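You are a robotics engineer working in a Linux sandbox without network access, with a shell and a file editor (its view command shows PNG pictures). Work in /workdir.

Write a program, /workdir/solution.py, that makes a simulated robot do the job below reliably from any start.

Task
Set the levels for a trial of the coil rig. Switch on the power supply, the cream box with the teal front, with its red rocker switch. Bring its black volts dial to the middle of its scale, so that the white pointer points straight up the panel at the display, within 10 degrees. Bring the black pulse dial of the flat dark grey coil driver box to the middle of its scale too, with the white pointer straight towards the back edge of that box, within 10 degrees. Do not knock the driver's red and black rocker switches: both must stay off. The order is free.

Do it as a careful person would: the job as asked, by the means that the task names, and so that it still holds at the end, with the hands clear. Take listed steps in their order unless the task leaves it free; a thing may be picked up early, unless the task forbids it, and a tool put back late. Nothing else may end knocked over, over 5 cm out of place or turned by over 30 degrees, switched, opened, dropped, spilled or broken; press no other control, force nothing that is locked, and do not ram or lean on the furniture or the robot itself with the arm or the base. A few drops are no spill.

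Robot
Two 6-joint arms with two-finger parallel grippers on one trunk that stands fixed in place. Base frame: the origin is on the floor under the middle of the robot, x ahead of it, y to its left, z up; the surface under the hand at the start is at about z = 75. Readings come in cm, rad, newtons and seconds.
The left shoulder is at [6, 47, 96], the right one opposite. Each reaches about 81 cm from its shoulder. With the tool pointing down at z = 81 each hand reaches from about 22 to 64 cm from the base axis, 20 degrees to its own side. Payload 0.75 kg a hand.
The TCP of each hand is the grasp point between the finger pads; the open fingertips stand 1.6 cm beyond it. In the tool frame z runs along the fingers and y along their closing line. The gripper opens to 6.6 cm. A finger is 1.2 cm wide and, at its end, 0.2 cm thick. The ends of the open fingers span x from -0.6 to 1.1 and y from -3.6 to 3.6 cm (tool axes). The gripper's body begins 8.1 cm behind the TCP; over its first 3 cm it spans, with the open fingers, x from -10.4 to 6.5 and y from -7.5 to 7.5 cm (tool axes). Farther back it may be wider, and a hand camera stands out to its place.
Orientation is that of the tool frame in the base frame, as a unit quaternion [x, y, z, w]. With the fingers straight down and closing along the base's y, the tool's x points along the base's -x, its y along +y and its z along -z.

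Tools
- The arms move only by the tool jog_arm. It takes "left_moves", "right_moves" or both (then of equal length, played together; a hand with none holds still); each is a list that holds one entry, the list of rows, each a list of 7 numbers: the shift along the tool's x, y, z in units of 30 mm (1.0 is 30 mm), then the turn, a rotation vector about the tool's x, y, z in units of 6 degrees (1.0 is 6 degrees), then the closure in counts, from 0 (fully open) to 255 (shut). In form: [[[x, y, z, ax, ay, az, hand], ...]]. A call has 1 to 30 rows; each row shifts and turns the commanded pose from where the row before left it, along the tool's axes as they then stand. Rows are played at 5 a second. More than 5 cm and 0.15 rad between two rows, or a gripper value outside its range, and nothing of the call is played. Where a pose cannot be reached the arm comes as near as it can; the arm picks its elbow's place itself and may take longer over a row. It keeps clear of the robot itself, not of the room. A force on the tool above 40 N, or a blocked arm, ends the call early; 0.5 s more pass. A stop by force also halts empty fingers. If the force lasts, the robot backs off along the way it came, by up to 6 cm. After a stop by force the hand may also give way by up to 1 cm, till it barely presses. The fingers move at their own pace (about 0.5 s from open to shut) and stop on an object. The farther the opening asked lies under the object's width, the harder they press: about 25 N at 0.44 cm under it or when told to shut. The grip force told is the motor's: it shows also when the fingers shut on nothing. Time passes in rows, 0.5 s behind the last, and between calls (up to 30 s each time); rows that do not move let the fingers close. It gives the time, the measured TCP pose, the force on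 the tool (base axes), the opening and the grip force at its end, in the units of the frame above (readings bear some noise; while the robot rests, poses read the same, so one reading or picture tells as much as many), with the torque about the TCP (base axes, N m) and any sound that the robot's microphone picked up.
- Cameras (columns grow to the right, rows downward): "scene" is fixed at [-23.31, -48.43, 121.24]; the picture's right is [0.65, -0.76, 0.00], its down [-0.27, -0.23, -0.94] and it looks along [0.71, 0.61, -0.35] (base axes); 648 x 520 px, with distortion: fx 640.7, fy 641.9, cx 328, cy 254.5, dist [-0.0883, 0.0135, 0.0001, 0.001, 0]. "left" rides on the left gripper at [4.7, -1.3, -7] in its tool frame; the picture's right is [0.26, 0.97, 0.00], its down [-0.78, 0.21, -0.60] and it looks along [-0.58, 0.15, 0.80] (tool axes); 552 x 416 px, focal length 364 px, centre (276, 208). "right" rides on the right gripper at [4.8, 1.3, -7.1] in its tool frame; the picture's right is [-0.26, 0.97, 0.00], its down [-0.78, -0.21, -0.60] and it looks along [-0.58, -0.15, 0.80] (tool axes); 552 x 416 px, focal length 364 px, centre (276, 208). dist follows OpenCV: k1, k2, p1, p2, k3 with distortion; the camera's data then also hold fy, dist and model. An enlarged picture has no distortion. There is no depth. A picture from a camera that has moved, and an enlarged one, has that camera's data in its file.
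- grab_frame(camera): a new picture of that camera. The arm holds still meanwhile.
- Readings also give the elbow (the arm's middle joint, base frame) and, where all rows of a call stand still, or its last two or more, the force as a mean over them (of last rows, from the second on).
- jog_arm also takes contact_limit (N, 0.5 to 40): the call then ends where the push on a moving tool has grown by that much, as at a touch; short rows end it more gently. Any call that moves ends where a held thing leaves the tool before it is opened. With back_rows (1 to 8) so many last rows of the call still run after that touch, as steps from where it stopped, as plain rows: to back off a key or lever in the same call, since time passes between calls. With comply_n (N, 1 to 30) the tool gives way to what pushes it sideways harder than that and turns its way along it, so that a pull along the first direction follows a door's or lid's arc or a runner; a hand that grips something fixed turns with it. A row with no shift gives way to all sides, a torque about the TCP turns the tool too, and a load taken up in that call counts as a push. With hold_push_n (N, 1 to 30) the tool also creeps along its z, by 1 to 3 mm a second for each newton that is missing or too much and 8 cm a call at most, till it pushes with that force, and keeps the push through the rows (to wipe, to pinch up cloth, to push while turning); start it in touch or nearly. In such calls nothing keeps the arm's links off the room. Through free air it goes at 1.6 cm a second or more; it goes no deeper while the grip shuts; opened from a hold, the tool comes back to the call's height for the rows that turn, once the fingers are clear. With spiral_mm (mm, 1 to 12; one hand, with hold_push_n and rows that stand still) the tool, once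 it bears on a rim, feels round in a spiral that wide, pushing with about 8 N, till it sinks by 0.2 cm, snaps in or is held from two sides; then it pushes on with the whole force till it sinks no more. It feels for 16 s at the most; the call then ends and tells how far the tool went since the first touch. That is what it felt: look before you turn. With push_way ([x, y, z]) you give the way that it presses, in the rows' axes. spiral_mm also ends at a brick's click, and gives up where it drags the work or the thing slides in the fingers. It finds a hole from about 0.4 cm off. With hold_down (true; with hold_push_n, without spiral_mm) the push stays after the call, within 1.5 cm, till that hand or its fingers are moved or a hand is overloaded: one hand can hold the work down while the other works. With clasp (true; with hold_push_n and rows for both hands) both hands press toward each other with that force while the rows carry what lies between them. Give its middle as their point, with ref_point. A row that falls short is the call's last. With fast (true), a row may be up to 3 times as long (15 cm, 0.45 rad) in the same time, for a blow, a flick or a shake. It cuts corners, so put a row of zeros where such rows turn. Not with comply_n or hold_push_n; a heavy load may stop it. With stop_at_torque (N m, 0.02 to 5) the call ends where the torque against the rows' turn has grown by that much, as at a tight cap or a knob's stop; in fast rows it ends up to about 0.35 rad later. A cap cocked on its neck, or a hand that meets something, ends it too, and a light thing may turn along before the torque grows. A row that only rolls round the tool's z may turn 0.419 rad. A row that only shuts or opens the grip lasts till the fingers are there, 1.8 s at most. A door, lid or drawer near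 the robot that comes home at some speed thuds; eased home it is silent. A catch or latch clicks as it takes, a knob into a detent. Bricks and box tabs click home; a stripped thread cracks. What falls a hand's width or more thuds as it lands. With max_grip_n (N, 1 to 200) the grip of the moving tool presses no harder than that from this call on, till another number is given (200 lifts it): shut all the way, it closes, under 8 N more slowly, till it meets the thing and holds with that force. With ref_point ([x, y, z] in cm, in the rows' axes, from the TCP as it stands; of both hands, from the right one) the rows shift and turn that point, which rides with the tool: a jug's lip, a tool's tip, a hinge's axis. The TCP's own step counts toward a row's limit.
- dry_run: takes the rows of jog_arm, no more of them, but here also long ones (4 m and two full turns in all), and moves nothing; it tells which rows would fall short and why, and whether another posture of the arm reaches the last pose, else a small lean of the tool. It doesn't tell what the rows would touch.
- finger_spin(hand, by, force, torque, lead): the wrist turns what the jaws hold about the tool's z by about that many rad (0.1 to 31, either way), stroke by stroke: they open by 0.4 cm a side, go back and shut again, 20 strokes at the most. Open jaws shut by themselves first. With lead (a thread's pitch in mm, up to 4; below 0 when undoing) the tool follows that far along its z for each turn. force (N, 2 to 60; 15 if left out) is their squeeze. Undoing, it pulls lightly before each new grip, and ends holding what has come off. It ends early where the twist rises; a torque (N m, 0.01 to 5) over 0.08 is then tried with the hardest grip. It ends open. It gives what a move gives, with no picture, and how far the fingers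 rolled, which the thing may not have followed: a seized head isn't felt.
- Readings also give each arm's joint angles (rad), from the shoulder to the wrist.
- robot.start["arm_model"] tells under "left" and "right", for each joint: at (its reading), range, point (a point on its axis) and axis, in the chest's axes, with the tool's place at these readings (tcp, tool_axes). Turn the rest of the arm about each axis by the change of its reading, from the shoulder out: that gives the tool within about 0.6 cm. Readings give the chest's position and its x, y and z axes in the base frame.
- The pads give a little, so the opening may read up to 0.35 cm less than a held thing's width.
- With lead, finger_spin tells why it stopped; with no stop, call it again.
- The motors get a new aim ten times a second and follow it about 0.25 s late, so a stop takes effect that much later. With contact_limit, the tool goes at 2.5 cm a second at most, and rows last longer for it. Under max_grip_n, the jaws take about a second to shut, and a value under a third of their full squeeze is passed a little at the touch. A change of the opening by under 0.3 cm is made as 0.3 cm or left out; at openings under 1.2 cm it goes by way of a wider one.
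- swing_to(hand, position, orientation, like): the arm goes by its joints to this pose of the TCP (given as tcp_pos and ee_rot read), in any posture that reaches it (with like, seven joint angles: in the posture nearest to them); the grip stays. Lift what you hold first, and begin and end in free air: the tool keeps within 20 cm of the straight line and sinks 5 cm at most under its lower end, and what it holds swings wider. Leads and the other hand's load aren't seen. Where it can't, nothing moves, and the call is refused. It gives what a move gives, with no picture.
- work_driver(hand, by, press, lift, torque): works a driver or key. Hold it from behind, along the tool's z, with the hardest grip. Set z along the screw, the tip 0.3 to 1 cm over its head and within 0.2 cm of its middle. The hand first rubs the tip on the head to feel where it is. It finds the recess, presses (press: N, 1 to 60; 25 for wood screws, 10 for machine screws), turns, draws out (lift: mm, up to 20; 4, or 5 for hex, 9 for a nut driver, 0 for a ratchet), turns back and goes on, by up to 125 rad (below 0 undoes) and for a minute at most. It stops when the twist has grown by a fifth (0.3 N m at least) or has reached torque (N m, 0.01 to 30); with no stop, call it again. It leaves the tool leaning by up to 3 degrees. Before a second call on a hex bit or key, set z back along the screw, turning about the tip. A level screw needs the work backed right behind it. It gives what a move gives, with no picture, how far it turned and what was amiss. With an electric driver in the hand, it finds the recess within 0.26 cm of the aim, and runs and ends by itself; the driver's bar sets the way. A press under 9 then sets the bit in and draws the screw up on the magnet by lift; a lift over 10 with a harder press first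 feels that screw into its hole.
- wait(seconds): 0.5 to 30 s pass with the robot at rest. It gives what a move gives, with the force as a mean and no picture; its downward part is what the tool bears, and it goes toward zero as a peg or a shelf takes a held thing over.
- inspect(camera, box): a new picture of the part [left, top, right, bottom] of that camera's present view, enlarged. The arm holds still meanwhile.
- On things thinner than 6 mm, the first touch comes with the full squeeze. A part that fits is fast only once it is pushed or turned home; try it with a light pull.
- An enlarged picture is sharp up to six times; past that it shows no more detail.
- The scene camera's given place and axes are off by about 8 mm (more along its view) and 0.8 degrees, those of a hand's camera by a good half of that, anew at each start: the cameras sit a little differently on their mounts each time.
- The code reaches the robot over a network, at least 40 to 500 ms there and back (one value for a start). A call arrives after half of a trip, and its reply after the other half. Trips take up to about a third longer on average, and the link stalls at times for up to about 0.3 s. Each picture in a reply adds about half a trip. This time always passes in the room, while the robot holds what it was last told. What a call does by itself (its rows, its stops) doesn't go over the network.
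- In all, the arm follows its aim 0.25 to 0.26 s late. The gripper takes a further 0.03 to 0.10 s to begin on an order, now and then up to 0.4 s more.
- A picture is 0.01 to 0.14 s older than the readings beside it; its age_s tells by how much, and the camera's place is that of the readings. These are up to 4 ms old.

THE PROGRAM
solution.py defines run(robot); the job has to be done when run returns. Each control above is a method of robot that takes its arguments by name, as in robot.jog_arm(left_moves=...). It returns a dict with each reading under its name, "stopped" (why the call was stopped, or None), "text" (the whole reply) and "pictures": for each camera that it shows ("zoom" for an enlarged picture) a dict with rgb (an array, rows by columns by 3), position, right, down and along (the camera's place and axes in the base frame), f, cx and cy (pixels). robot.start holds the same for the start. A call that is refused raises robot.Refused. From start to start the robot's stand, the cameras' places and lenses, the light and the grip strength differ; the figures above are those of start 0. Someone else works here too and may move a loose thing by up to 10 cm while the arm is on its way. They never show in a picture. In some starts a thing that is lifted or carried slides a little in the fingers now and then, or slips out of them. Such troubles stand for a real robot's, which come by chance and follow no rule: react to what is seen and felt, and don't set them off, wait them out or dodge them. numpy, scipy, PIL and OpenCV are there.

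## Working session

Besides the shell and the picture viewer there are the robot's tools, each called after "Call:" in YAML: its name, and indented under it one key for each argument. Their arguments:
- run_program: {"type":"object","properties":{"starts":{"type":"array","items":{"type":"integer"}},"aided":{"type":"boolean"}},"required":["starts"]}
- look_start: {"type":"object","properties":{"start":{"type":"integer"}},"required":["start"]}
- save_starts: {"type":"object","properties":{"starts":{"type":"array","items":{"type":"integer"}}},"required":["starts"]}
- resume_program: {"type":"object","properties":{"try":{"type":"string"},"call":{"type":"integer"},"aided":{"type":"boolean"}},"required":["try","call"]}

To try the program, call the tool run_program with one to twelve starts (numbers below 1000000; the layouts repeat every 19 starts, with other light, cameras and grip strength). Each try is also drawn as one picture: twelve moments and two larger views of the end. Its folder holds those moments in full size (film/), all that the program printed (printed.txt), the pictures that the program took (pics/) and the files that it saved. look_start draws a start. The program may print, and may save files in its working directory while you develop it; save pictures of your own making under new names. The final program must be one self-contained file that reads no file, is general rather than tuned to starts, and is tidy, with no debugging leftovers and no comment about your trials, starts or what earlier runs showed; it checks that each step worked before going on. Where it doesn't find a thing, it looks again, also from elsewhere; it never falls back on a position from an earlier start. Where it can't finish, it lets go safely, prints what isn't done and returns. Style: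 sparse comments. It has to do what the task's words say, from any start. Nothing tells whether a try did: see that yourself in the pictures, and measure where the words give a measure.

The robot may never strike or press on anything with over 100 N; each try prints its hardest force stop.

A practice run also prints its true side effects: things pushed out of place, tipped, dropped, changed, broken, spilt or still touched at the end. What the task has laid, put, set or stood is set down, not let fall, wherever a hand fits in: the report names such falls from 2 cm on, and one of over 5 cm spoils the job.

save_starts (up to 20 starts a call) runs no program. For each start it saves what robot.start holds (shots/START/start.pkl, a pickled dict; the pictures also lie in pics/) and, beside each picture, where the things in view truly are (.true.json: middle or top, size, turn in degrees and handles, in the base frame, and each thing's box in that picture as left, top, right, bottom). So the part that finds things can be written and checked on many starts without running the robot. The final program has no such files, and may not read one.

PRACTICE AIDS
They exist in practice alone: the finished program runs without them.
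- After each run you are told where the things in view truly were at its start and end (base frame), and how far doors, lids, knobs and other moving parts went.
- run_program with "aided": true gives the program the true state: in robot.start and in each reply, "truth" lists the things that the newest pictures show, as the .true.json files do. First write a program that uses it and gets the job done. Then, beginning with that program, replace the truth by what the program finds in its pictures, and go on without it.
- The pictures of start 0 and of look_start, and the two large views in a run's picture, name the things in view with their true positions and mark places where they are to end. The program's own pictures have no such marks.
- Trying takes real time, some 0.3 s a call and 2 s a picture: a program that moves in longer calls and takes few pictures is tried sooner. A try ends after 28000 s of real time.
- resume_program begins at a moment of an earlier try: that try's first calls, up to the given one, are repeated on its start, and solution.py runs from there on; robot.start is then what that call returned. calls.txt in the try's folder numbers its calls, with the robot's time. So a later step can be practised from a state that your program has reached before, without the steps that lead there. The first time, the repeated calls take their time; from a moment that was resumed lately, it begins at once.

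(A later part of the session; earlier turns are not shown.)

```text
truly, at the end (base frame, cm): supply power switch middle [46.1, 10.2, 78.0], turned to -8.0 degrees (shut 8.0, open -8.0); volts dial middle [45.6, 5.7, 80.5], turned to 0.1 degrees (shut -120.0, open 120.0); pulse dial middle [44.3, -24.0, 80.5], turned to -0.4 degrees (shut -120.0, open 120.0); arm switch middle [43.5, -12.8, 80.0], turned to 8.0 degrees (shut 8.0, open -8.0); auto switch middle [43.4, -16.2, 80.0], turned to 8.0 degrees (shut 8.0, open -8.0); heat dial middle [50.5, 35.8, 83.4], turned to -60.0 degrees (shut -120.0, open 120.0); fire button middle [43.5, -19.7, 79.7], slid to -0.0 (shut 0.0, open 0.2); fuse carrier middle [50.0, -25.0, 81.3], turned -90.0 degrees; soldering iron middle [50.4, 25.5, 79.0], turned -90.0 degrees; soldering station heater switch middle [50.3, 41.2, 82.9], turned to 8.0 degrees (shut 8.0, open -8.0); soldering iron cord middle [41.1, 37.5, 75.7]; coil driver middle [46.5, -19.0, 78.1], turned -90.0 degrees; soldering station power switch middle [47.6, 40.8, 78.6], turned to 8.0 degrees (shut 8.0, open -8.0); sensor circuit board middle [43.0, 17.5, 75.8], turned -90.0 degrees; driver power plug middle [50.3, -12.6, 81.7], turned -90.0 degrees; soldering station middle [53.4, 37.5, 78.7], turned -90.0 degrees
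truly, parts that move: supply power switch turns from 8 (shut) to -8 (open) degrees: 8 at the start, -8 to 8 on the way, -8 at the end; volts dial turns from -120 (shut) to 120 (open) degrees: -100 at the start, -100.5 to 0.1 on the way, 0.1 at the end; pulse dial turns from -120 (shut) to 120 (open) degrees: -60 at the start, -60.2 to -0.4 on the way, -0.4 at the end; arm switch turns from 8 (shut) to -8 (open) degrees: 8 at the start, 8 to 8 on the way, 8 at the end; auto switch turns from 8 (shut) to -8 (open) degrees: 8 at the start, 8 to 8 on the way, 8 at the end; fire button slides from 0 (shut) to 2 (open) mm: -0 at the start, -0 to -0 on the way, -0 at the end; heat dial turns from -120 (shut) to 120 (open) degrees: -60 at the start, -60 to -60 on the way, -60 at the end; pliers handle turns from 0 (shut) to 30 (open) degrees: 0 at the start, 0 to 0 on the way, 0 at the end
Both dials are centred and the supply is on.

start 570089: the program ran to its end; ended at 173 s after 110 calls; force stops 0; side effects: none; picture: runs/010_start570089/film.png
truly, at the start (base frame, cm): supply power switch middle [56.1, 10.1, 78.0], turned to 8.0 degrees (shut 8.0, open -8.0); volts dial middle [55.6, 5.6, 80.5], turned to -100.0 degrees (shut -120.0, open 120.0); pulse dial middle [54.4, -24.0, 80.5], turned to -60.0 degrees (shut -120.0, open 120.0); arm switch middle [53.5, -12.8, 80.0], turned to 8.0 degrees (shut 8.0, open -8.0); auto switch middle [53.5, -16.2, 80.0], turned to 8.0 degrees (shut 8.0, open -8.0); fire button middle [53.5, -19.7, 79.7], slid to -0.0 (shut 0.0, open 0.2); coil driver middle [56.5, -19.0, 78.1], turned -90.0 degrees; driver power plug middle [60.3, -12.6, 81.7], turned -90.0 degrees; power lead middle [57.0, -6.2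, 78.8]; power lead middle [56.8, -5.1, 78.6]; fuse carrier middle [60.1, -25.0, 81.3], turned -90.0 degrees; banana plug middle [54.8, 1.3, 77.0], turned -90.0 degrees; banana plug middle [54.8, 3.2, 77.0], turned -90.0 degrees; sensor circuit board middle [53.0, 17.5, 75.8], turned -90.0 degrees; bench power supply middle [62.9, 6.0, 81.2], turned -90.0 degrees; pliers handle middle [64.4, -33.5, 75.5], turned to 0.0 degrees (shut 0.0, open 30.0)
truly, at the end (base frame, cm): supply power switch middle [56.1, 10.0, 78.0], turned to -8.0 degrees (shut 8.0, open -8.0); volts dial middle [55.6, 5.5, 80.5], turned to -0.1 degrees (shut -120.0, open 120.0); pulse dial middle [54.5, -24.1, 80.5], turned to 0.6 degrees (shut -120.0, open 120.0); arm switch middle [53.4, -12.9, 80.0], turned to 8.0 degrees (shut 8.0, open -8.0); auto switch middle [53.5, -16.3, 80.0], turned to 8.0 degrees (shut 8.0, open -8.0); fire button middle [53.5, -19.8, 79.7], slid to -0.0 (shut 0.0, open 0.2); soldering iron middle [60.4, 25.5, 79.0], turned -90.0 degrees; fuse carrier middle [60.2, -25.1, 81.3], turned -89.0 degrees; sensor circuit board middle [53.0, 17.5, 75.8], turned -90.0 degrees; coil driver middle [56.5, -19.1, 78.1], turned -89.0 degrees; driver power plug middle [60.3, -12.7, 81.7], turned -89.0 degrees; spare steel ball middle [61.0, 19.0, 75.9], turned -90.0 degrees; soldering iron rest middle [62.5, 25.5, 77.5], turned -90.0 degrees; brass ball middle [61.0, 16.0, 75.9], turned -90.0 degrees; power lead middle [57.0, -6.2, 78.8]; power lead middle [56.8, -5.2, 78.6]
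truly, parts that move: supply power switch turns from 8 (shut) to -8 (open) degrees: 8 at the start, -8 to 8 on the way, -8 at the end; volts dial turns from -120 (shut) to 120 (open) degrees: -100 at the start, -100 to -0.1 on the way, -0.1 at the end; pulse dial turns from -120 (shut) to 120 (open) degrees: -60 at the start, -60.1 to 0.6 on the way, 0.6 at the end; arm switch turns from 8 (shut) to -8 (open) degrees: 8 at the start, 8 to 8 on the way, 8 at the end; auto switch turns from 8 (shut) to -8 (open) degrees: 8 at the start, 8 to 8 on the way, 8 at the end; fire button slides from 0 (shut) to 2 (open) mm: -0 at the start, -0 to -0 on the way, -0 at the end; pliers handle turns from 0 (shut) to 30 (open) degrees: 0 at the start, 0 to 0 on the way, 0 at the end
Both dials are centred and the supply is on.

start 570104: the program ran to its end; ended at 123 s after 83 calls; force stops 0; side effects: none; picture: runs/010_start570104/film.png
truly, at the start (base frame, cm): supply power switch middle [46.1, 10.1, 78.0], turned to 8.0 degrees (shut 8.0, open -8.0); volts dial middle [45.6, 5.6, 80.5], turned to -100.0 degrees (shut -120.0, open 120.0); pulse dial middle [44.4, -24.0, 80.5], turned to -60.0 degrees (shut -120.0, open 120.0); arm switch middle [43.5, -12.8, 80.0], turned to 8.0 degrees (shut 8.0, open -8.0); auto switch middle [43.5, -16.2, 80.0], turned to 8.0 degrees (shut 8.0, open -8.0); fire button middle [43.5, -19.7, 79.7], slid to -0.0 (shut 0.0, open 0.2); driver power plug middle [50.3, -12.6, 81.7], turned -90.0 degrees; coil driver middle [46.5, -19.0, 78.1], turned -90.0 degrees; fuse carrier middle [50.1, -25.0, 81.3], turned -90.0 degrees; power lead middle [47.0, -6.2, 78.8]; power lead middle [46.8, -5.1, 78.6]; banana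 plug middle [44.8, 1.3, 77.0], turned -90.0 degrees; banana plug middle [44.8, 3.2, 77.0], turned -90.0 degrees; bench power supply middle [52.9, 6.0, 81.2], turned -90.0 degrees; sensor circuit board middle [43.0, 17.5, 75.8], turned -90.0 degrees; soldering iron middle [50.4, 25.5, 79.0], turned -90.0 degrees
truly, at the end (base frame, cm): supply power switch middle [46.1, 10.0, 78.0], turned to -8.0 degrees (shut 8.0, open -8.0); volts dial middle [45.6, 5.5, 80.5], turned to -0.2 degrees (shut -120.0, open 120.0); pulse dial middle [44.4, -24.0, 80.5], turned to -0.5 degrees (shut -120.0, open 120.0); arm switch middle [43.5, -12.8, 80.0], turned to 8.0 degrees (shut 8.0, open -8.0); auto switch middle [43.5, -16.2, 80.0], turned to 8.0 degrees (shut 8.0, open -8.0); fire button middle [43.5, -19.7, 79.7], slid to -0.0 (shut 0.0, open 0.2); fuse carrier middle [50.1, -25.0, 81.3], turned -90.0 degrees; soldering iron middle [50.4, 25.5, 79.0], turned -90.0 degrees; soldering iron cord middle [41.1, 37.5, 75.7]; coil driver middle [46.5, -19.0, 78.1], turned -90.0 degrees; sensor circuit board middle [43.0, 17.5, 75.8], turned -90.0 degrees; driver power plug middle [50.3, -12.6, 81.7], turned -90.0 degrees; soldering station middle [53.4, 37.5, 78.7], turned -90.0 degrees; soldering iron rest middle [52.5, 25.5, 77.5], turned -90.0 degrees; spare steel ball middle [51.0, 19.0, 75.9], turned -90.0 degrees; brass ball middle [51.0, 16.0, 75.9], turned -90.0 degrees
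truly, parts that move: supply power switch turns from 8 (shut) to -8 (open) degrees: 8 at the start, -8 to 8 on the way, -8 at the end; volts dial turns from -120 (shut) to 120 (open) degrees: -100 at the start, -100.2 to -0.2 on the way, -0.2 at the end; pulse dial turns from -120 (shut) to 120 (open) degrees: -60 at the start, -60.8 to -0.5 on the way, -0.5 at the end; arm switch turns from 8 (shut) to -8 (open) degrees: 8 at the start, 8 to 8 on the way, 8 at the end; auto switch turns from 8 (shut) to -8 (open) degrees: 8 at the start, 8 to 8 on the way, 8 at the end; fire button slides from 0 (shut) to 2 (open) mm: -0 at the start, -0 to -0 on the way, -0 at the end; pliers handle turns from 0 (shut) to 30 (open) degrees: 0 at the start, 0 to 0 on the way, 0 at the end
Both dials are centred and the supply is on.

start 570127: the program ran to its end; ended at 151 s after 111 calls; force stops 0; side effects: none; picture: runs/010_start570127/film.png
truly, at the start (base frame, cm): supply power switch middle [56.1, 10.1, 78.0], turned to 8.0 degrees (shut 8.0, open -8.0); volts dial middle [55.6, 5.6, 80.5], turned to -100.0 degrees (shut -120.0, open 120.0); pulse dial middle [54.4, -24.0, 80.5], turned to -60.0 degrees (shut -120.0, open 120.0); arm switch middle [53.5, -12.8, 80.0], turned to 8.0 degrees (shut 8.0, open -8.0); auto switch middle [53.5, -16.2, 80.0], turned to 8.0 degrees (shut 8.0, open -8.0); fire button middle [53.5, -19.7, 79.7], slid to -0.0 (shut 0.0, open 0.2); fuse carrier middle [60.1, -25.0, 81.3], turned -90.0 degrees; sensor circuit board middle [53.0, 17.5, 75.8], turned -90.0 degrees; coil driver middle [56.5, -19.0, 78.1], turned -90.0 degrees; driver power plug middle [60.3, -12.6, 81.7], turned -90.0 degrees; banana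 plug middle [54.8, 3.2, 77.0], turned -90.0 degrees; soldering iron middle [60.4, 25.5, 79.0], turned -90.0 degrees; banana plug middle [54.8, 1.3, 77.0], turned -90.0 degrees; power lead middle [57.0, -6.1, 78.8]; power lead middle [56.8, -5.1, 78.6]; bench power supply middle [62.9, 6.0, 81.2], turned -90.0 degrees
truly, at the end (base frame, cm): supply power switch middle [56.1, 10.3, 78.0], turned to -8.0 degrees (shut 8.0, open -8.0); volts dial middle [55.6, 5.8, 80.5], turned to 0.1 degrees (shut -120.0, open 120.0); pulse dial middle [54.4, -24.0, 80.5], turned to -0.1 degrees (shut -120.0, open 120.0); arm switch middle [53.5, -12.8, 80.0], turned to 8.0 degrees (shut 8.0, open -8.0); auto switch middle [53.5, -16.2, 80.0], turned to 8.0 degrees (shut 8.0, open -8.0); fire button middle [53.5, -19.7, 79.7], slid to -0.0 (shut 0.0, open 0.2); soldering iron cord middle [51.1, 37.5, 75.7]; soldering iron middle [60.4, 25.5, 79.0], turned -90.0 degrees; fuse carrier middle [60.1, -25.0, 81.3], turned -90.0 degrees; sensor circuit board middle [53.0, 17.5, 75.8], turned -90.0 degrees; coil driver middle [56.5, -19.0, 78.1], turned -90.0 degrees; driver power plug middle [60.3, -12.6, 81.7], turned -90.0 degrees; spare steel ball middle [61.0, 19.0, 75.9], turned -90.0 degrees; soldering iron rest middle [62.5, 25.5, 77.5], turned -90.0 degrees; soldering station middle [63.4, 37.5, 78.7], turned -90.0 degrees; power lead middle [56.9, -6.1, 78.8]
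truly, parts that move: supply power switch turns from 8 (shut) to -8 (open) degrees: 8 at the start, -8 to 8 on the way, -8 at the end; volts dial turns from -120 (shut) to 120 (open) degrees: -100 at the start, -100.9 to 0.2 on the way, 0.1 at the end; pulse dial turns from -120 (shut) to 120 (open) degrees: -60 at the start, -60 to -0.1 on the way, -0.1 at the end; arm switch turns from 8 (shut) to -8 (open) degrees: 8 at the start, 8 to 8 on the way, 8 at the end; auto switch turns from 8 (shut) to -8 (open) degrees: 8 at the start, 8 to 8 on the way, 8 at the end; fire button slides from 0 (shut) to 2 (open) mm: -0 at the start, -0 to -0 on the way, -0 at the end; pliers handle turns from 0 (shut) to 30 (open) degrees: 0 at the start, 0 to 0 on the way, 0 at the end; soldering station heater switch turns from 8 (shut) to -8 (open) degrees: 8 at the start, 8 to 8 on the way, 8 at the end
Both dials are centred and the supply is on.

start 570142: the program ran to its end; ended at 119 s after 80 calls; force stops 0; side effects: none; picture: runs/010_start570142/film.png
truly, at the start (base frame, cm): supply power switch middle [46.1, 10.1, 78.0], turned to 8.0 degrees (shut 8.0, open -8.0); volts dial middle [45.6, 5.6, 80.5], turned to -100.0 degrees (shut -120.0, open 120.0); pulse dial middle [44.4, -24.0, 80.5], turned to -60.0 degrees (shut -120.0, open 120.0); arm switch middle [43.5, -12.8, 80.0], turned to 8.0 degrees (shut 8.0, open -8.0); auto switch middle [43.5, -16.2, 80.0], turned to 8.0 degrees (shut 8.0, open -8.0); soldering iron middle [50.4, 25.5, 79.0], turned -90.0 degrees; driver power plug middle [50.3, -12.6, 81.7], turned -90.0 degrees; fire button middle [43.5, -19.7, 79.7], slid to -0.0 (shut 0.0, open 0.2); sensor circuit board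 middle [43.0, 17.5, 75.8], turned -90.0 degrees; heat dial middle [50.5, 35.8, 83.4], turned to -60.0 degrees (shut -120.0, open 120.0); power lead middle [47.0, -6.2, 78.8]; coil driver middle [46.5, -19.0, 78.1], turned -90.0 degrees; fuse carrier middle [50.1, -25.0, 81.3], turned -90.0 degrees; spare steel ball middle [51.0, 19.0, 75.9], turned -90.0 degrees; power lead middle [46.8, -5.1, 78.6]; brass ball middle [51.0, 16.0, 75.9], turned -90.0 degrees
truly, at the end (base frame, cm): supply power switch middle [46.1, 10.0, 78.0], turned to -8.0 degrees (shut 8.0, open -8.0); volts dial middle [45.6, 5.5, 80.5], turned to -0.6 degrees (shut -120.0, open 120.0); pulse dial middle [44.3, -23.9, 80.5], turned to -0.4 degrees (shut -120.0, open 120.0); arm switch middle [43.5, -12.7, 80.0], turned to 8.0 degrees (shut 8.0, open -8.0); auto switch middle [43.4, -16.1, 80.0], turned to 8.0 degrees (shut 8.0, open -8.0); fire button middle [43.4, -19.6, 79.7], slid to -0.0 (shut 0.0, open 0.2); fuse carrier middle [50.0, -25.0, 81.3], turned -91.0 degrees; heat dial middle [50.5, 35.8, 83.4], turned to -60.0 degrees (shut -120.0, open 120.0); soldering iron middle [50.4, 25.5, 79.0], turned -90.0 degrees; soldering station heater switch middle [50.3, 41.2, 82.9], turned to 8.0 degrees (shut 8.0, open -8.0); soldering iron cord middle [41.1, 37.5, 75.7]; coil driver middle [46.4, -19.0, 78.1], turned -91.0 degrees; sensor circuit board middle [43.0, 17.5, 75.8], turned -90.0 degrees; soldering station power switch middle [47.6, 40.8, 78.6], turned to 8.0 degrees (shut 8.0, open -8.0); driver power plug middle [50.3, -12.6, 81.7], turned -91.0 degrees; soldering station middle [53.4, 37.5, 78.7], turned -90.0 degrees
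truly, parts that move: supply power switch turns from 8 (shut) to -8 (open) degrees: 8 at the start, -8 to 8 on the way, -8 at the end; volts dial turns from -120 (shut) to 120 (open) degrees: -100 at the start, -100 to -0.6 on the way, -0.6 at the end; pulse dial turns from -120 (shut) to 120 (open) degrees: -60 at the start, -60.1 to -0.4 on the way, -0.4 at the end; arm switch turns from 8 (shut) to -8 (open) degrees: 8 at the start, 8 to 8 on the way, 8 at the end; auto switch turns from 8 (shut) to -8 (open) degrees: 8 at the start, 8 to 8 on the way, 8 at the end; fire button slides from 0 (shut) to 2 (open) mm: -0 at the start, -0 to -0 on the way, -0 at the end; heat dial turns from -120 (shut) to 120 (open) degrees: -60 at the start, -60 to -60 on the way, -60 at the end; pliers handle turns from 0 (shut) to 30 (open) degrees: 0 at the start, 0 to 0 on the way, 0 at the end
Both dials are centred and the supply is on.

start 570165: the program ran to its end; ended at 145 s after 101 calls; force stops 0; side effects: none; picture: runs/010_start570165/film.png
truly, at the start (base frame, cm): supply power switch middle [56.1, 10.1, 78.0], turned to 8.0 degrees (shut 8.0, open -8.0); volts dial middle [55.6, 5.6, 80.5], turned to -100.0 degrees (shut -120.0, open 120.0); pulse dial middle [54.4, -24.0, 80.5], turned to -60.0 degrees (shut -120.0, open 120.0); arm switch middle [53.5, -12.8, 80.0], turned to 8.0 degrees (shut 8.0, open -8.0); auto switch middle [53.5, -16.2, 80.0], turned to 8.0 degrees (shut 8.0, open -8.0); fire button middle [53.5, -19.7, 79.7], slid to -0.0 (shut 0.0, open 0.2); coil driver middle [56.5, -19.0, 78.1], turned -90.0 degrees; driver power plug middle [60.3, -12.6, 81.7], turned -90.0 degrees; power lead middle [57.0, -6.2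, 78.8]; power lead middle [56.8, -5.1, 78.6]; fuse carrier middle [60.1, -25.0, 81.3], turned -90.0 degrees; banana plug middle [54.8, 1.3, 77.0], turned -90.0 degrees; banana plug middle [54.8, 3.2, 77.0], turned -90.0 degrees; bench power supply middle [62.9, 6.0, 81.2], turned -90.0 degrees; sensor circuit board middle [53.0, 17.5, 75.8], turned -90.0 degrees; pliers handle middle [64.4, -33.5, 75.5], turned to 0.0 degrees (shut 0.0, open 30.0)
truly, at the end (base frame, cm): supply power switch middle [56.1, 10.1, 78.0], turned to -8.0 degrees (shut 8.0, open -8.0); volts dial middle [55.6, 5.6, 80.5], turned to -0.1 degrees (shut -120.0, open 120.0); pulse dial middle [54.4, -24.0, 80.5], turned to -0.1 degrees (shut -120.0, open 120.0); arm switch middle [53.5, -12.8, 80.0], turned to 8.0 degrees (shut 8.0, open -8.0); auto switch middle [53.5, -16.2, 80.0], turned to 8.0 degrees (shut 8.0, open -8.0); fire button middle [53.5, -19.7, 79.7], slid to -0.0 (shut 0.0, open 0.2); soldering iron cord middle [51.1, 37.5, 75.7]; soldering iron middle [60.4, 25.5, 79.0], turned -90.0 degrees; fuse carrier middle [60.1, -25.0, 81.3], turned -90.0 degrees; sensor circuit board middle [53.0, 17.5, 75.8], turned -90.0 degrees; coil driver middle [56.5, -19.0, 78.1], turned -90.0 degrees; driver power plug middle [60.3, -12.6, 81.7], turned -90.0 degrees; spare steel ball middle [61.0, 19.0, 75.9], turned -90.0 degrees; soldering iron rest middle [62.5, 25.5, 77.5], turned -90.0 degrees; soldering station middle [63.4, 37.5, 78.7], turned -90.0 degrees; brass ball middle [61.0, 16.0, 75.9], turned -90.0 degrees
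truly, parts that move: supply power switch turns from 8 (shut) to -8 (open) degrees: 8 at the start, -8 to 8 on the way, -8 at the end; volts dial turns from -120 (shut) to 120 (open) degrees: -100 at the start, -100.2 to -0.1 on the way, -0.1 at the end; pulse dial turns from -120 (shut) to 120 (open) degrees: -60 at the start, -60 to -0.1 on the way, -0.1 at the end; arm switch turns from 8 (shut) to -8 (open) degrees: 8 at the start, 8 to 8 on the way, 8 at the end; auto switch turns from 8 (shut) to -8 (open) degrees: 8 at the start, 8 to 8 on the way, 8 at the end; fire button slides from 0 (shut) to 2 (open) mm: -0 at the start, -0 to -0 on the way, -0 at the end; pliers handle turns from 0 (shut) to 30 (open) degrees: 0 at the start, 0 to 0 on the way, 0 at the end
Both dials are centred and the supply is on.

start 570187: the program ran to its end; ended at 130 s after 86 calls; force stops 0; side effects: none; picture: runs/010_start570187/film.png
truly, at the start (base frame, cm): supply power switch middle [51.1, 10.1, 78.0], turned to 8.0 degrees (shut 8.0, open -8.0); volts dial middle [50.6, 5.6, 80.5], turned to -100.0 degrees (shut -120.0, open 120.0); pulse dial middle [49.4, -24.0, 80.5], turned to -60.0 degrees (shut -120.0, open 120.0); arm switch middle [48.5, -12.8, 80.0], turned to 8.0 degrees (shut 8.0, open -8.0); auto switch middle [48.5, -16.2, 80.0], turned to 8.0 degrees (shut 8.0, open -8.0); fire button middle [48.5, -19.7, 79.7], slid to -0.0 (shut 0.0, open 0.2); coil driver middle [51.5, -19.0, 78.1], turned -90.0 degrees; driver power plug middle [55.3, -12.6, 81.7], turned -90.0 degrees; fuse carrier middle [55.1, -25.0, 81.3], turned -90.0 degrees; power lead middle [52.0, -6.2, 78.8]; power lead middle [51.8, -5.1, 78.6]; banana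 plug middle [49.8, 1.3, 77.0], turned -90.0 degrees; banana plug middle [49.8, 3.2, 77.0], turned -90.0 degrees; sensor circuit board middle [48.0, 17.5, 75.8], turned -90.0 degrees; soldering iron middle [55.4, 25.5, 79.0], turned -90.0 degrees; pliers handle middle [59.4, -33.5, 75.5], turned to 0.0 degrees (shut 0.0, open 30.0)
truly, at the end (base frame, cm): supply power switch middle [51.1, 10.1, 78.0], turned to -8.0 degrees (shut 8.0, open -8.0); volts dial middle [50.6, 5.6, 80.5], turned to -0.1 degrees (shut -120.0, open 120.0); pulse dial middle [49.4, -24.1, 80.5], turned to 0.3 degrees (shut -120.0, open 120.0); arm switch middle [48.4, -12.9, 80.0], turned to 8.0 degrees (shut 8.0, open -8.0); auto switch middle [48.4, -16.3, 80.0], turned to 8.0 degrees (shut 8.0, open -8.0); fire button middle [48.5, -19.8, 79.7], slid to -0.0 (shut 0.0, open 0.2); fuse carrier middle [55.1, -25.1, 81.3], turned -90.0 degrees; soldering iron middle [55.4, 25.5, 79.0], turned -90.0 degrees; heat dial middle [55.5, 35.8, 83.4], turned to -60.0 degrees (shut -120.0, open 120.0); soldering iron cord middle [46.1, 37.5, 75.7]; coil driver middle [51.5, -19.1, 78.1], turned -90.0 degrees; sensor circuit board middle [48.0, 17.5, 75.8], turned -90.0 degrees; soldering station heater switch middle [55.3, 41.2, 82.9], turned to 8.0 degrees (shut 8.0, open -8.0); soldering station power switch middle [52.6, 40.8, 78.6], turned to 8.0 degrees (shut 8.0, open -8.0); driver power plug middle [55.3, -12.7, 81.7], turned -90.0 degrees; soldering iron rest middle [57.5, 25.5, 77.5], turned -90.0 degrees
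truly, parts that move: supply power switch turns from 8 (shut) to -8 (open) degrees: 8 at the start, -8 to 8 on the way, -8 at the end; volts dial turns from -120 (shut) to 120 (open) degrees: -100 at the start, -100.3 to 4 on the way, -0.1 at the end; pulse dial turns from -120 (shut) to 120 (open) degrees: -60 at the start, -60 to 0.3 on the way, 0.3 at the end; arm switch turns from 8 (shut) to -8 (open) degrees: 8 at the start, 8 to 8 on the way, 8 at the end; auto switch turns from 8 (shut) to -8 (open) degrees: 8 at the start, 8 to 8 on the way, 8 at the end; fire button slides from 0 (shut) to 2 (open) mm: -0 at the start, -0 to -0 on the way, -0 at the end; pliers handle turns from 0 (shut) to 30 (open) degrees: 0 at the start, 0 to 0 on the way, 0 at the end; heat dial turns from -120 (shut) to 120 (open) degrees: -60 at the start, -60 to -60 on the way, -60 at the end
Both dials are centred and the supply is on.

start 570203: the program ran to its end; ended at 166 s after 111 calls; force stops 0; side effects: none; picture: runs/010_start570203/film.png
truly, at the start (base frame, cm): supply power switch middle [56.1, 10.1, 78.0], turned to 8.0 degrees (shut 8.0, open -8.0); volts dial middle [55.6, 5.6, 80.5], turned to -100.0 degrees (shut -120.0, open 120.0); pulse dial middle [54.4, -24.0, 80.5], turned to -60.0 degrees (shut -120.0, open 120.0); arm switch middle [53.5, -12.8, 80.0], turned to 8.0 degrees (shut 8.0, open -8.0); auto switch middle [53.5, -16.2, 80.0], turned to 8.0 degrees (shut 8.0, open -8.0); fire button middle [53.5, -19.7, 79.7], slid to -0.0 (shut 0.0, open 0.2); coil driver middle [56.5, -19.0, 78.1], turned -90.0 degrees; fuse carrier middle [60.1, -25.0, 81.3], turned -90.0 degrees; driver power plug middle [60.3, -12.6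, 81.7], turned -90.0 degrees; power lead middle [57.0, -6.2, 78.8]; power lead middle [56.8, -5.1, 78.6]; banana plug middle [54.8, 1.3, 77.0], turned -90.0 degrees; banana plug middle [54.8, 3.2, 77.0], turned -90.0 degrees; pliers handle middle [64.4, -33.5, 75.5], turned to 0.0 degrees (shut 0.0, open 30.0); sensor circuit board middle [53.0, 17.5, 75.8], turned -90.0 degrees; long-nose pliers middle [63.0, -36.7, 75.5], turned -176.0 degrees
truly, at the end (base frame, cm): supply power switch middle [56.1, 10.1, 78.0], turned to -8.0 degrees (shut 8.0, open -8.0); volts dial middle [55.6, 5.6, 80.5], turned to 0.1 degrees (shut -120.0, open 120.0); pulse dial middle [54.4, -24.1, 80.5], turned to 0.5 degrees (shut -120.0, open 120.0); arm switch middle [53.4, -12.9, 80.0], turned to 8.0 degrees (shut 8.0, open -8.0); auto switch middle [53.5, -16.3, 80.0], turned to 8.0 degrees (shut 8.0, open -8.0); fire button middle [53.5, -19.8, 79.7], slid to -0.0 (shut 0.0, open 0.2); soldering iron cord middle [51.1, 37.5, 75.7]; soldering iron middle [60.4, 25.5, 79.0], turned -90.0 degrees; fuse carrier middle [60.1, -25.0, 81.3], turned -90.0 degrees; sensor circuit board middle [53.0, 17.5, 75.8], turned -90.0 degrees; coil driver middle [56.5, -19.1, 78.1], turned -90.0 degrees; driver power plug middle [60.3, -12.6, 81.7], turned -90.0 degrees; spare steel ball middle [61.0, 19.0, 75.9], turned -90.0 degrees; soldering iron rest middle [62.5, 25.5, 77.5], turned -90.0 degrees; brass ball middle [61.0, 16.0, 75.9], turned -90.0 degrees; power lead middle [57.0, -6.1, 78.8]
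truly, parts that move: supply power switch turns from 8 (shut) to -8 (open) degrees: 8 at the start, -8 to 8 on the way, -8 at the end; volts dial turns from -120 (shut) to 120 (open) degrees: -100 at the start, -100.1 to 0.1 on the way, 0.1 at the end; pulse dial turns from -120 (shut) to 120 (open) degrees: -60 at the start, -60 to 1 on the way, 0.5 at the end; arm switch turns from 8 (shut) to -8 (open) degrees: 8 at the start, 8 to 8 on the way, 8 at the end; auto switch turns from 8 (shut) to -8 (open) degrees: 8 at the start, 8 to 8 on the way, 8 at the end; fire button slides from 0 (shut) to 2 (open) mm: -0 at the start, -0 to -0 on the way, -0 at the end; pliers handle turns from 0 (shut) to 30 (open) degrees: 0 at the start, 0 to 0 on the way, 0 at the end
Both dials are centred and the supply is on.

start 570226: the program ran to its end; ended at 131 s after 86 calls; force stops 0; side effects: none; picture: runs/010_start570226/film.png
truly, at the start (base frame, cm): supply power switch middle [51.1, 10.1, 78.0], turned to 8.0 degrees (shut 8.0, open -8.0); volts dial middle [50.6, 5.6, 80.5], turned to -100.0 degrees (shut -120.0, open 120.0); pulse dial middle [49.4, -24.0, 80.5], turned to -60.0 degrees (shut -120.0, open 120.0); arm switch middle [48.5, -12.8, 80.0], turned to 8.0 degrees (shut 8.0, open -8.0); auto switch middle [48.5, -16.2, 80.0], turned to 8.0 degrees (shut 8.0, open -8.0); fire button middle [48.5, -19.7, 79.7], slid to -0.0 (shut 0.0, open 0.2); driver power plug middle [55.3, -12.6, 81.7], turned -90.0 degrees; power lead middle [52.0, -6.2, 78.8]; power lead middle [51.8, -5.1, 78.6]; coil driver middle [51.5, -19.0, 78.1], turned -90.0 degrees; banana plug middle [49.8, 1.3, 77.0], turned -90.0 degrees; fuse carrier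 middle [55.1, -25.0, 81.3], turned -90.0 degrees; banana plug middle [49.8, 3.2, 77.0], turned -90.0 degrees; sensor circuit board middle [48.0, 17.5, 75.8], turned -90.0 degrees; soldering iron middle [55.4, 25.5, 79.0], turned -90.0 degrees; bench power supply middle [57.9, 6.0, 81.2], turned -90.0 degrees
truly, at the end (base frame, cm): supply power switch middle [51.1, 10.1, 78.0], turned to -8.0 degrees (shut 8.0, open -8.0); volts dial middle [50.6, 5.6, 80.5], turned to -0.0 degrees (shut -120.0, open 120.0); pulse dial middle [49.4, -24.0, 80.5], turned to -0.4 degrees (shut -120.0, open 120.0); arm switch middle [48.5, -12.8, 80.0], turned to 8.0 degrees (shut 8.0, open -8.0); auto switch middle [48.5, -16.2, 80.0], turned to 8.0 degrees (shut 8.0, open -8.0); fire button middle [48.5, -19.7, 79.7], slid to -0.0 (shut 0.0, open 0.2); fuse carrier middle [55.1, -25.0, 81.3], turned -90.0 degrees; soldering iron middle [55.4, 25.5, 79.0], turned -90.0 degrees; soldering iron cord middle [46.1, 37.5, 75.7]; coil driver middle [51.5, -19.0, 78.1], turned -90.0 degrees; sensor circuit board middle [48.0, 17.5, 75.8], turned -90.0 degrees; driver power plug middle [55.3, -12.6, 81.7], turned -90.0 degrees; spare steel ball middle [56.0, 19.0, 75.9], turned -90.0 degrees; soldering iron rest middle [57.5, 25.5, 77.5], turned -90.0 degrees; soldering station middle [58.4, 37.5, 78.7], turned -90.0 degrees; brass ball middle [56.0, 16.0, 75.9], turned -90.0 degrees
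truly, parts that move: supply power switch turns from 8 (shut) to -8 (open) degrees: 8 at the start, -8 to 8 on the way, -8 at the end; volts dial turns from -120 (shut) to 120 (open) degrees: -100 at the start, -100 to 2.2 on the way, -0 at the end; pulse dial turns from -120 (shut) to 120 (open) degrees: -60 at the start, -60.4 to -0.4 on the way, -0.4 at the end; arm switch turns from 8 (shut) to -8 (open) degrees: 8 at the start, 8 to 8 on the way, 8 at the end; auto switch turns from 8 (shut) to -8 (open) degrees: 8 at the start, 8 to 8 on the way, 8 at the end; fire button slides from 0 (shut) to 2 (open) mm: -0 at the start, -0 to -0 on the way, -0 at the end; pliers handle turns from 0 (shut) to 30 (open) degrees: 0 at the start, 0 to 0 on the way, 0 at the end
Both dials are centred and the supply is on.
```

View /workdir/runs/010_start570226/film.png

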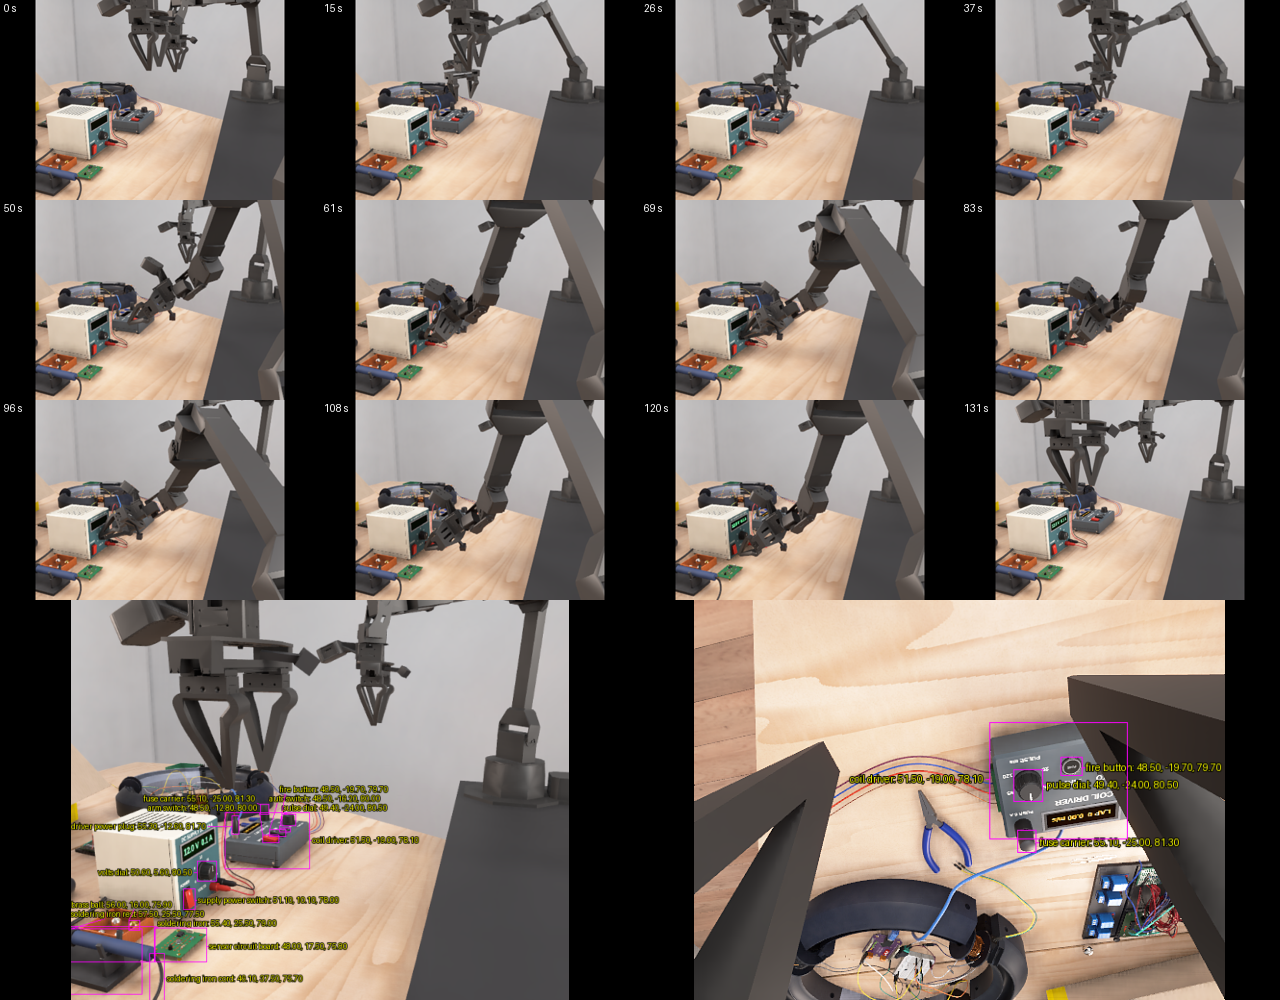

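```bash
cd /workdir; md5sum solution.py runs/010_start570226/solution.py
```

```text
4f4cb707ce5528fc120d751e315a3170  solution.py
4f4cb707ce5528fc120d751e315a3170  runs/010_start570226/solution.py
```

```bash
cd /workdir && md5sum solution.py && python3 -m py_compile solution.py && echo ok && wc -l solution.py && ls runs | tail -15
```

```text
4f4cb707ce5528fc120d751e315a3170  solution.py
ok
694 solution.py
008_start19016
009_start38
009_start45
010_start570007
010_start570020
010_start570041
010_start570060
010_start570089
010_start570104
010_start570127
010_start570142
010_start570165
010_start570187
010_start570203
010_start570226
```

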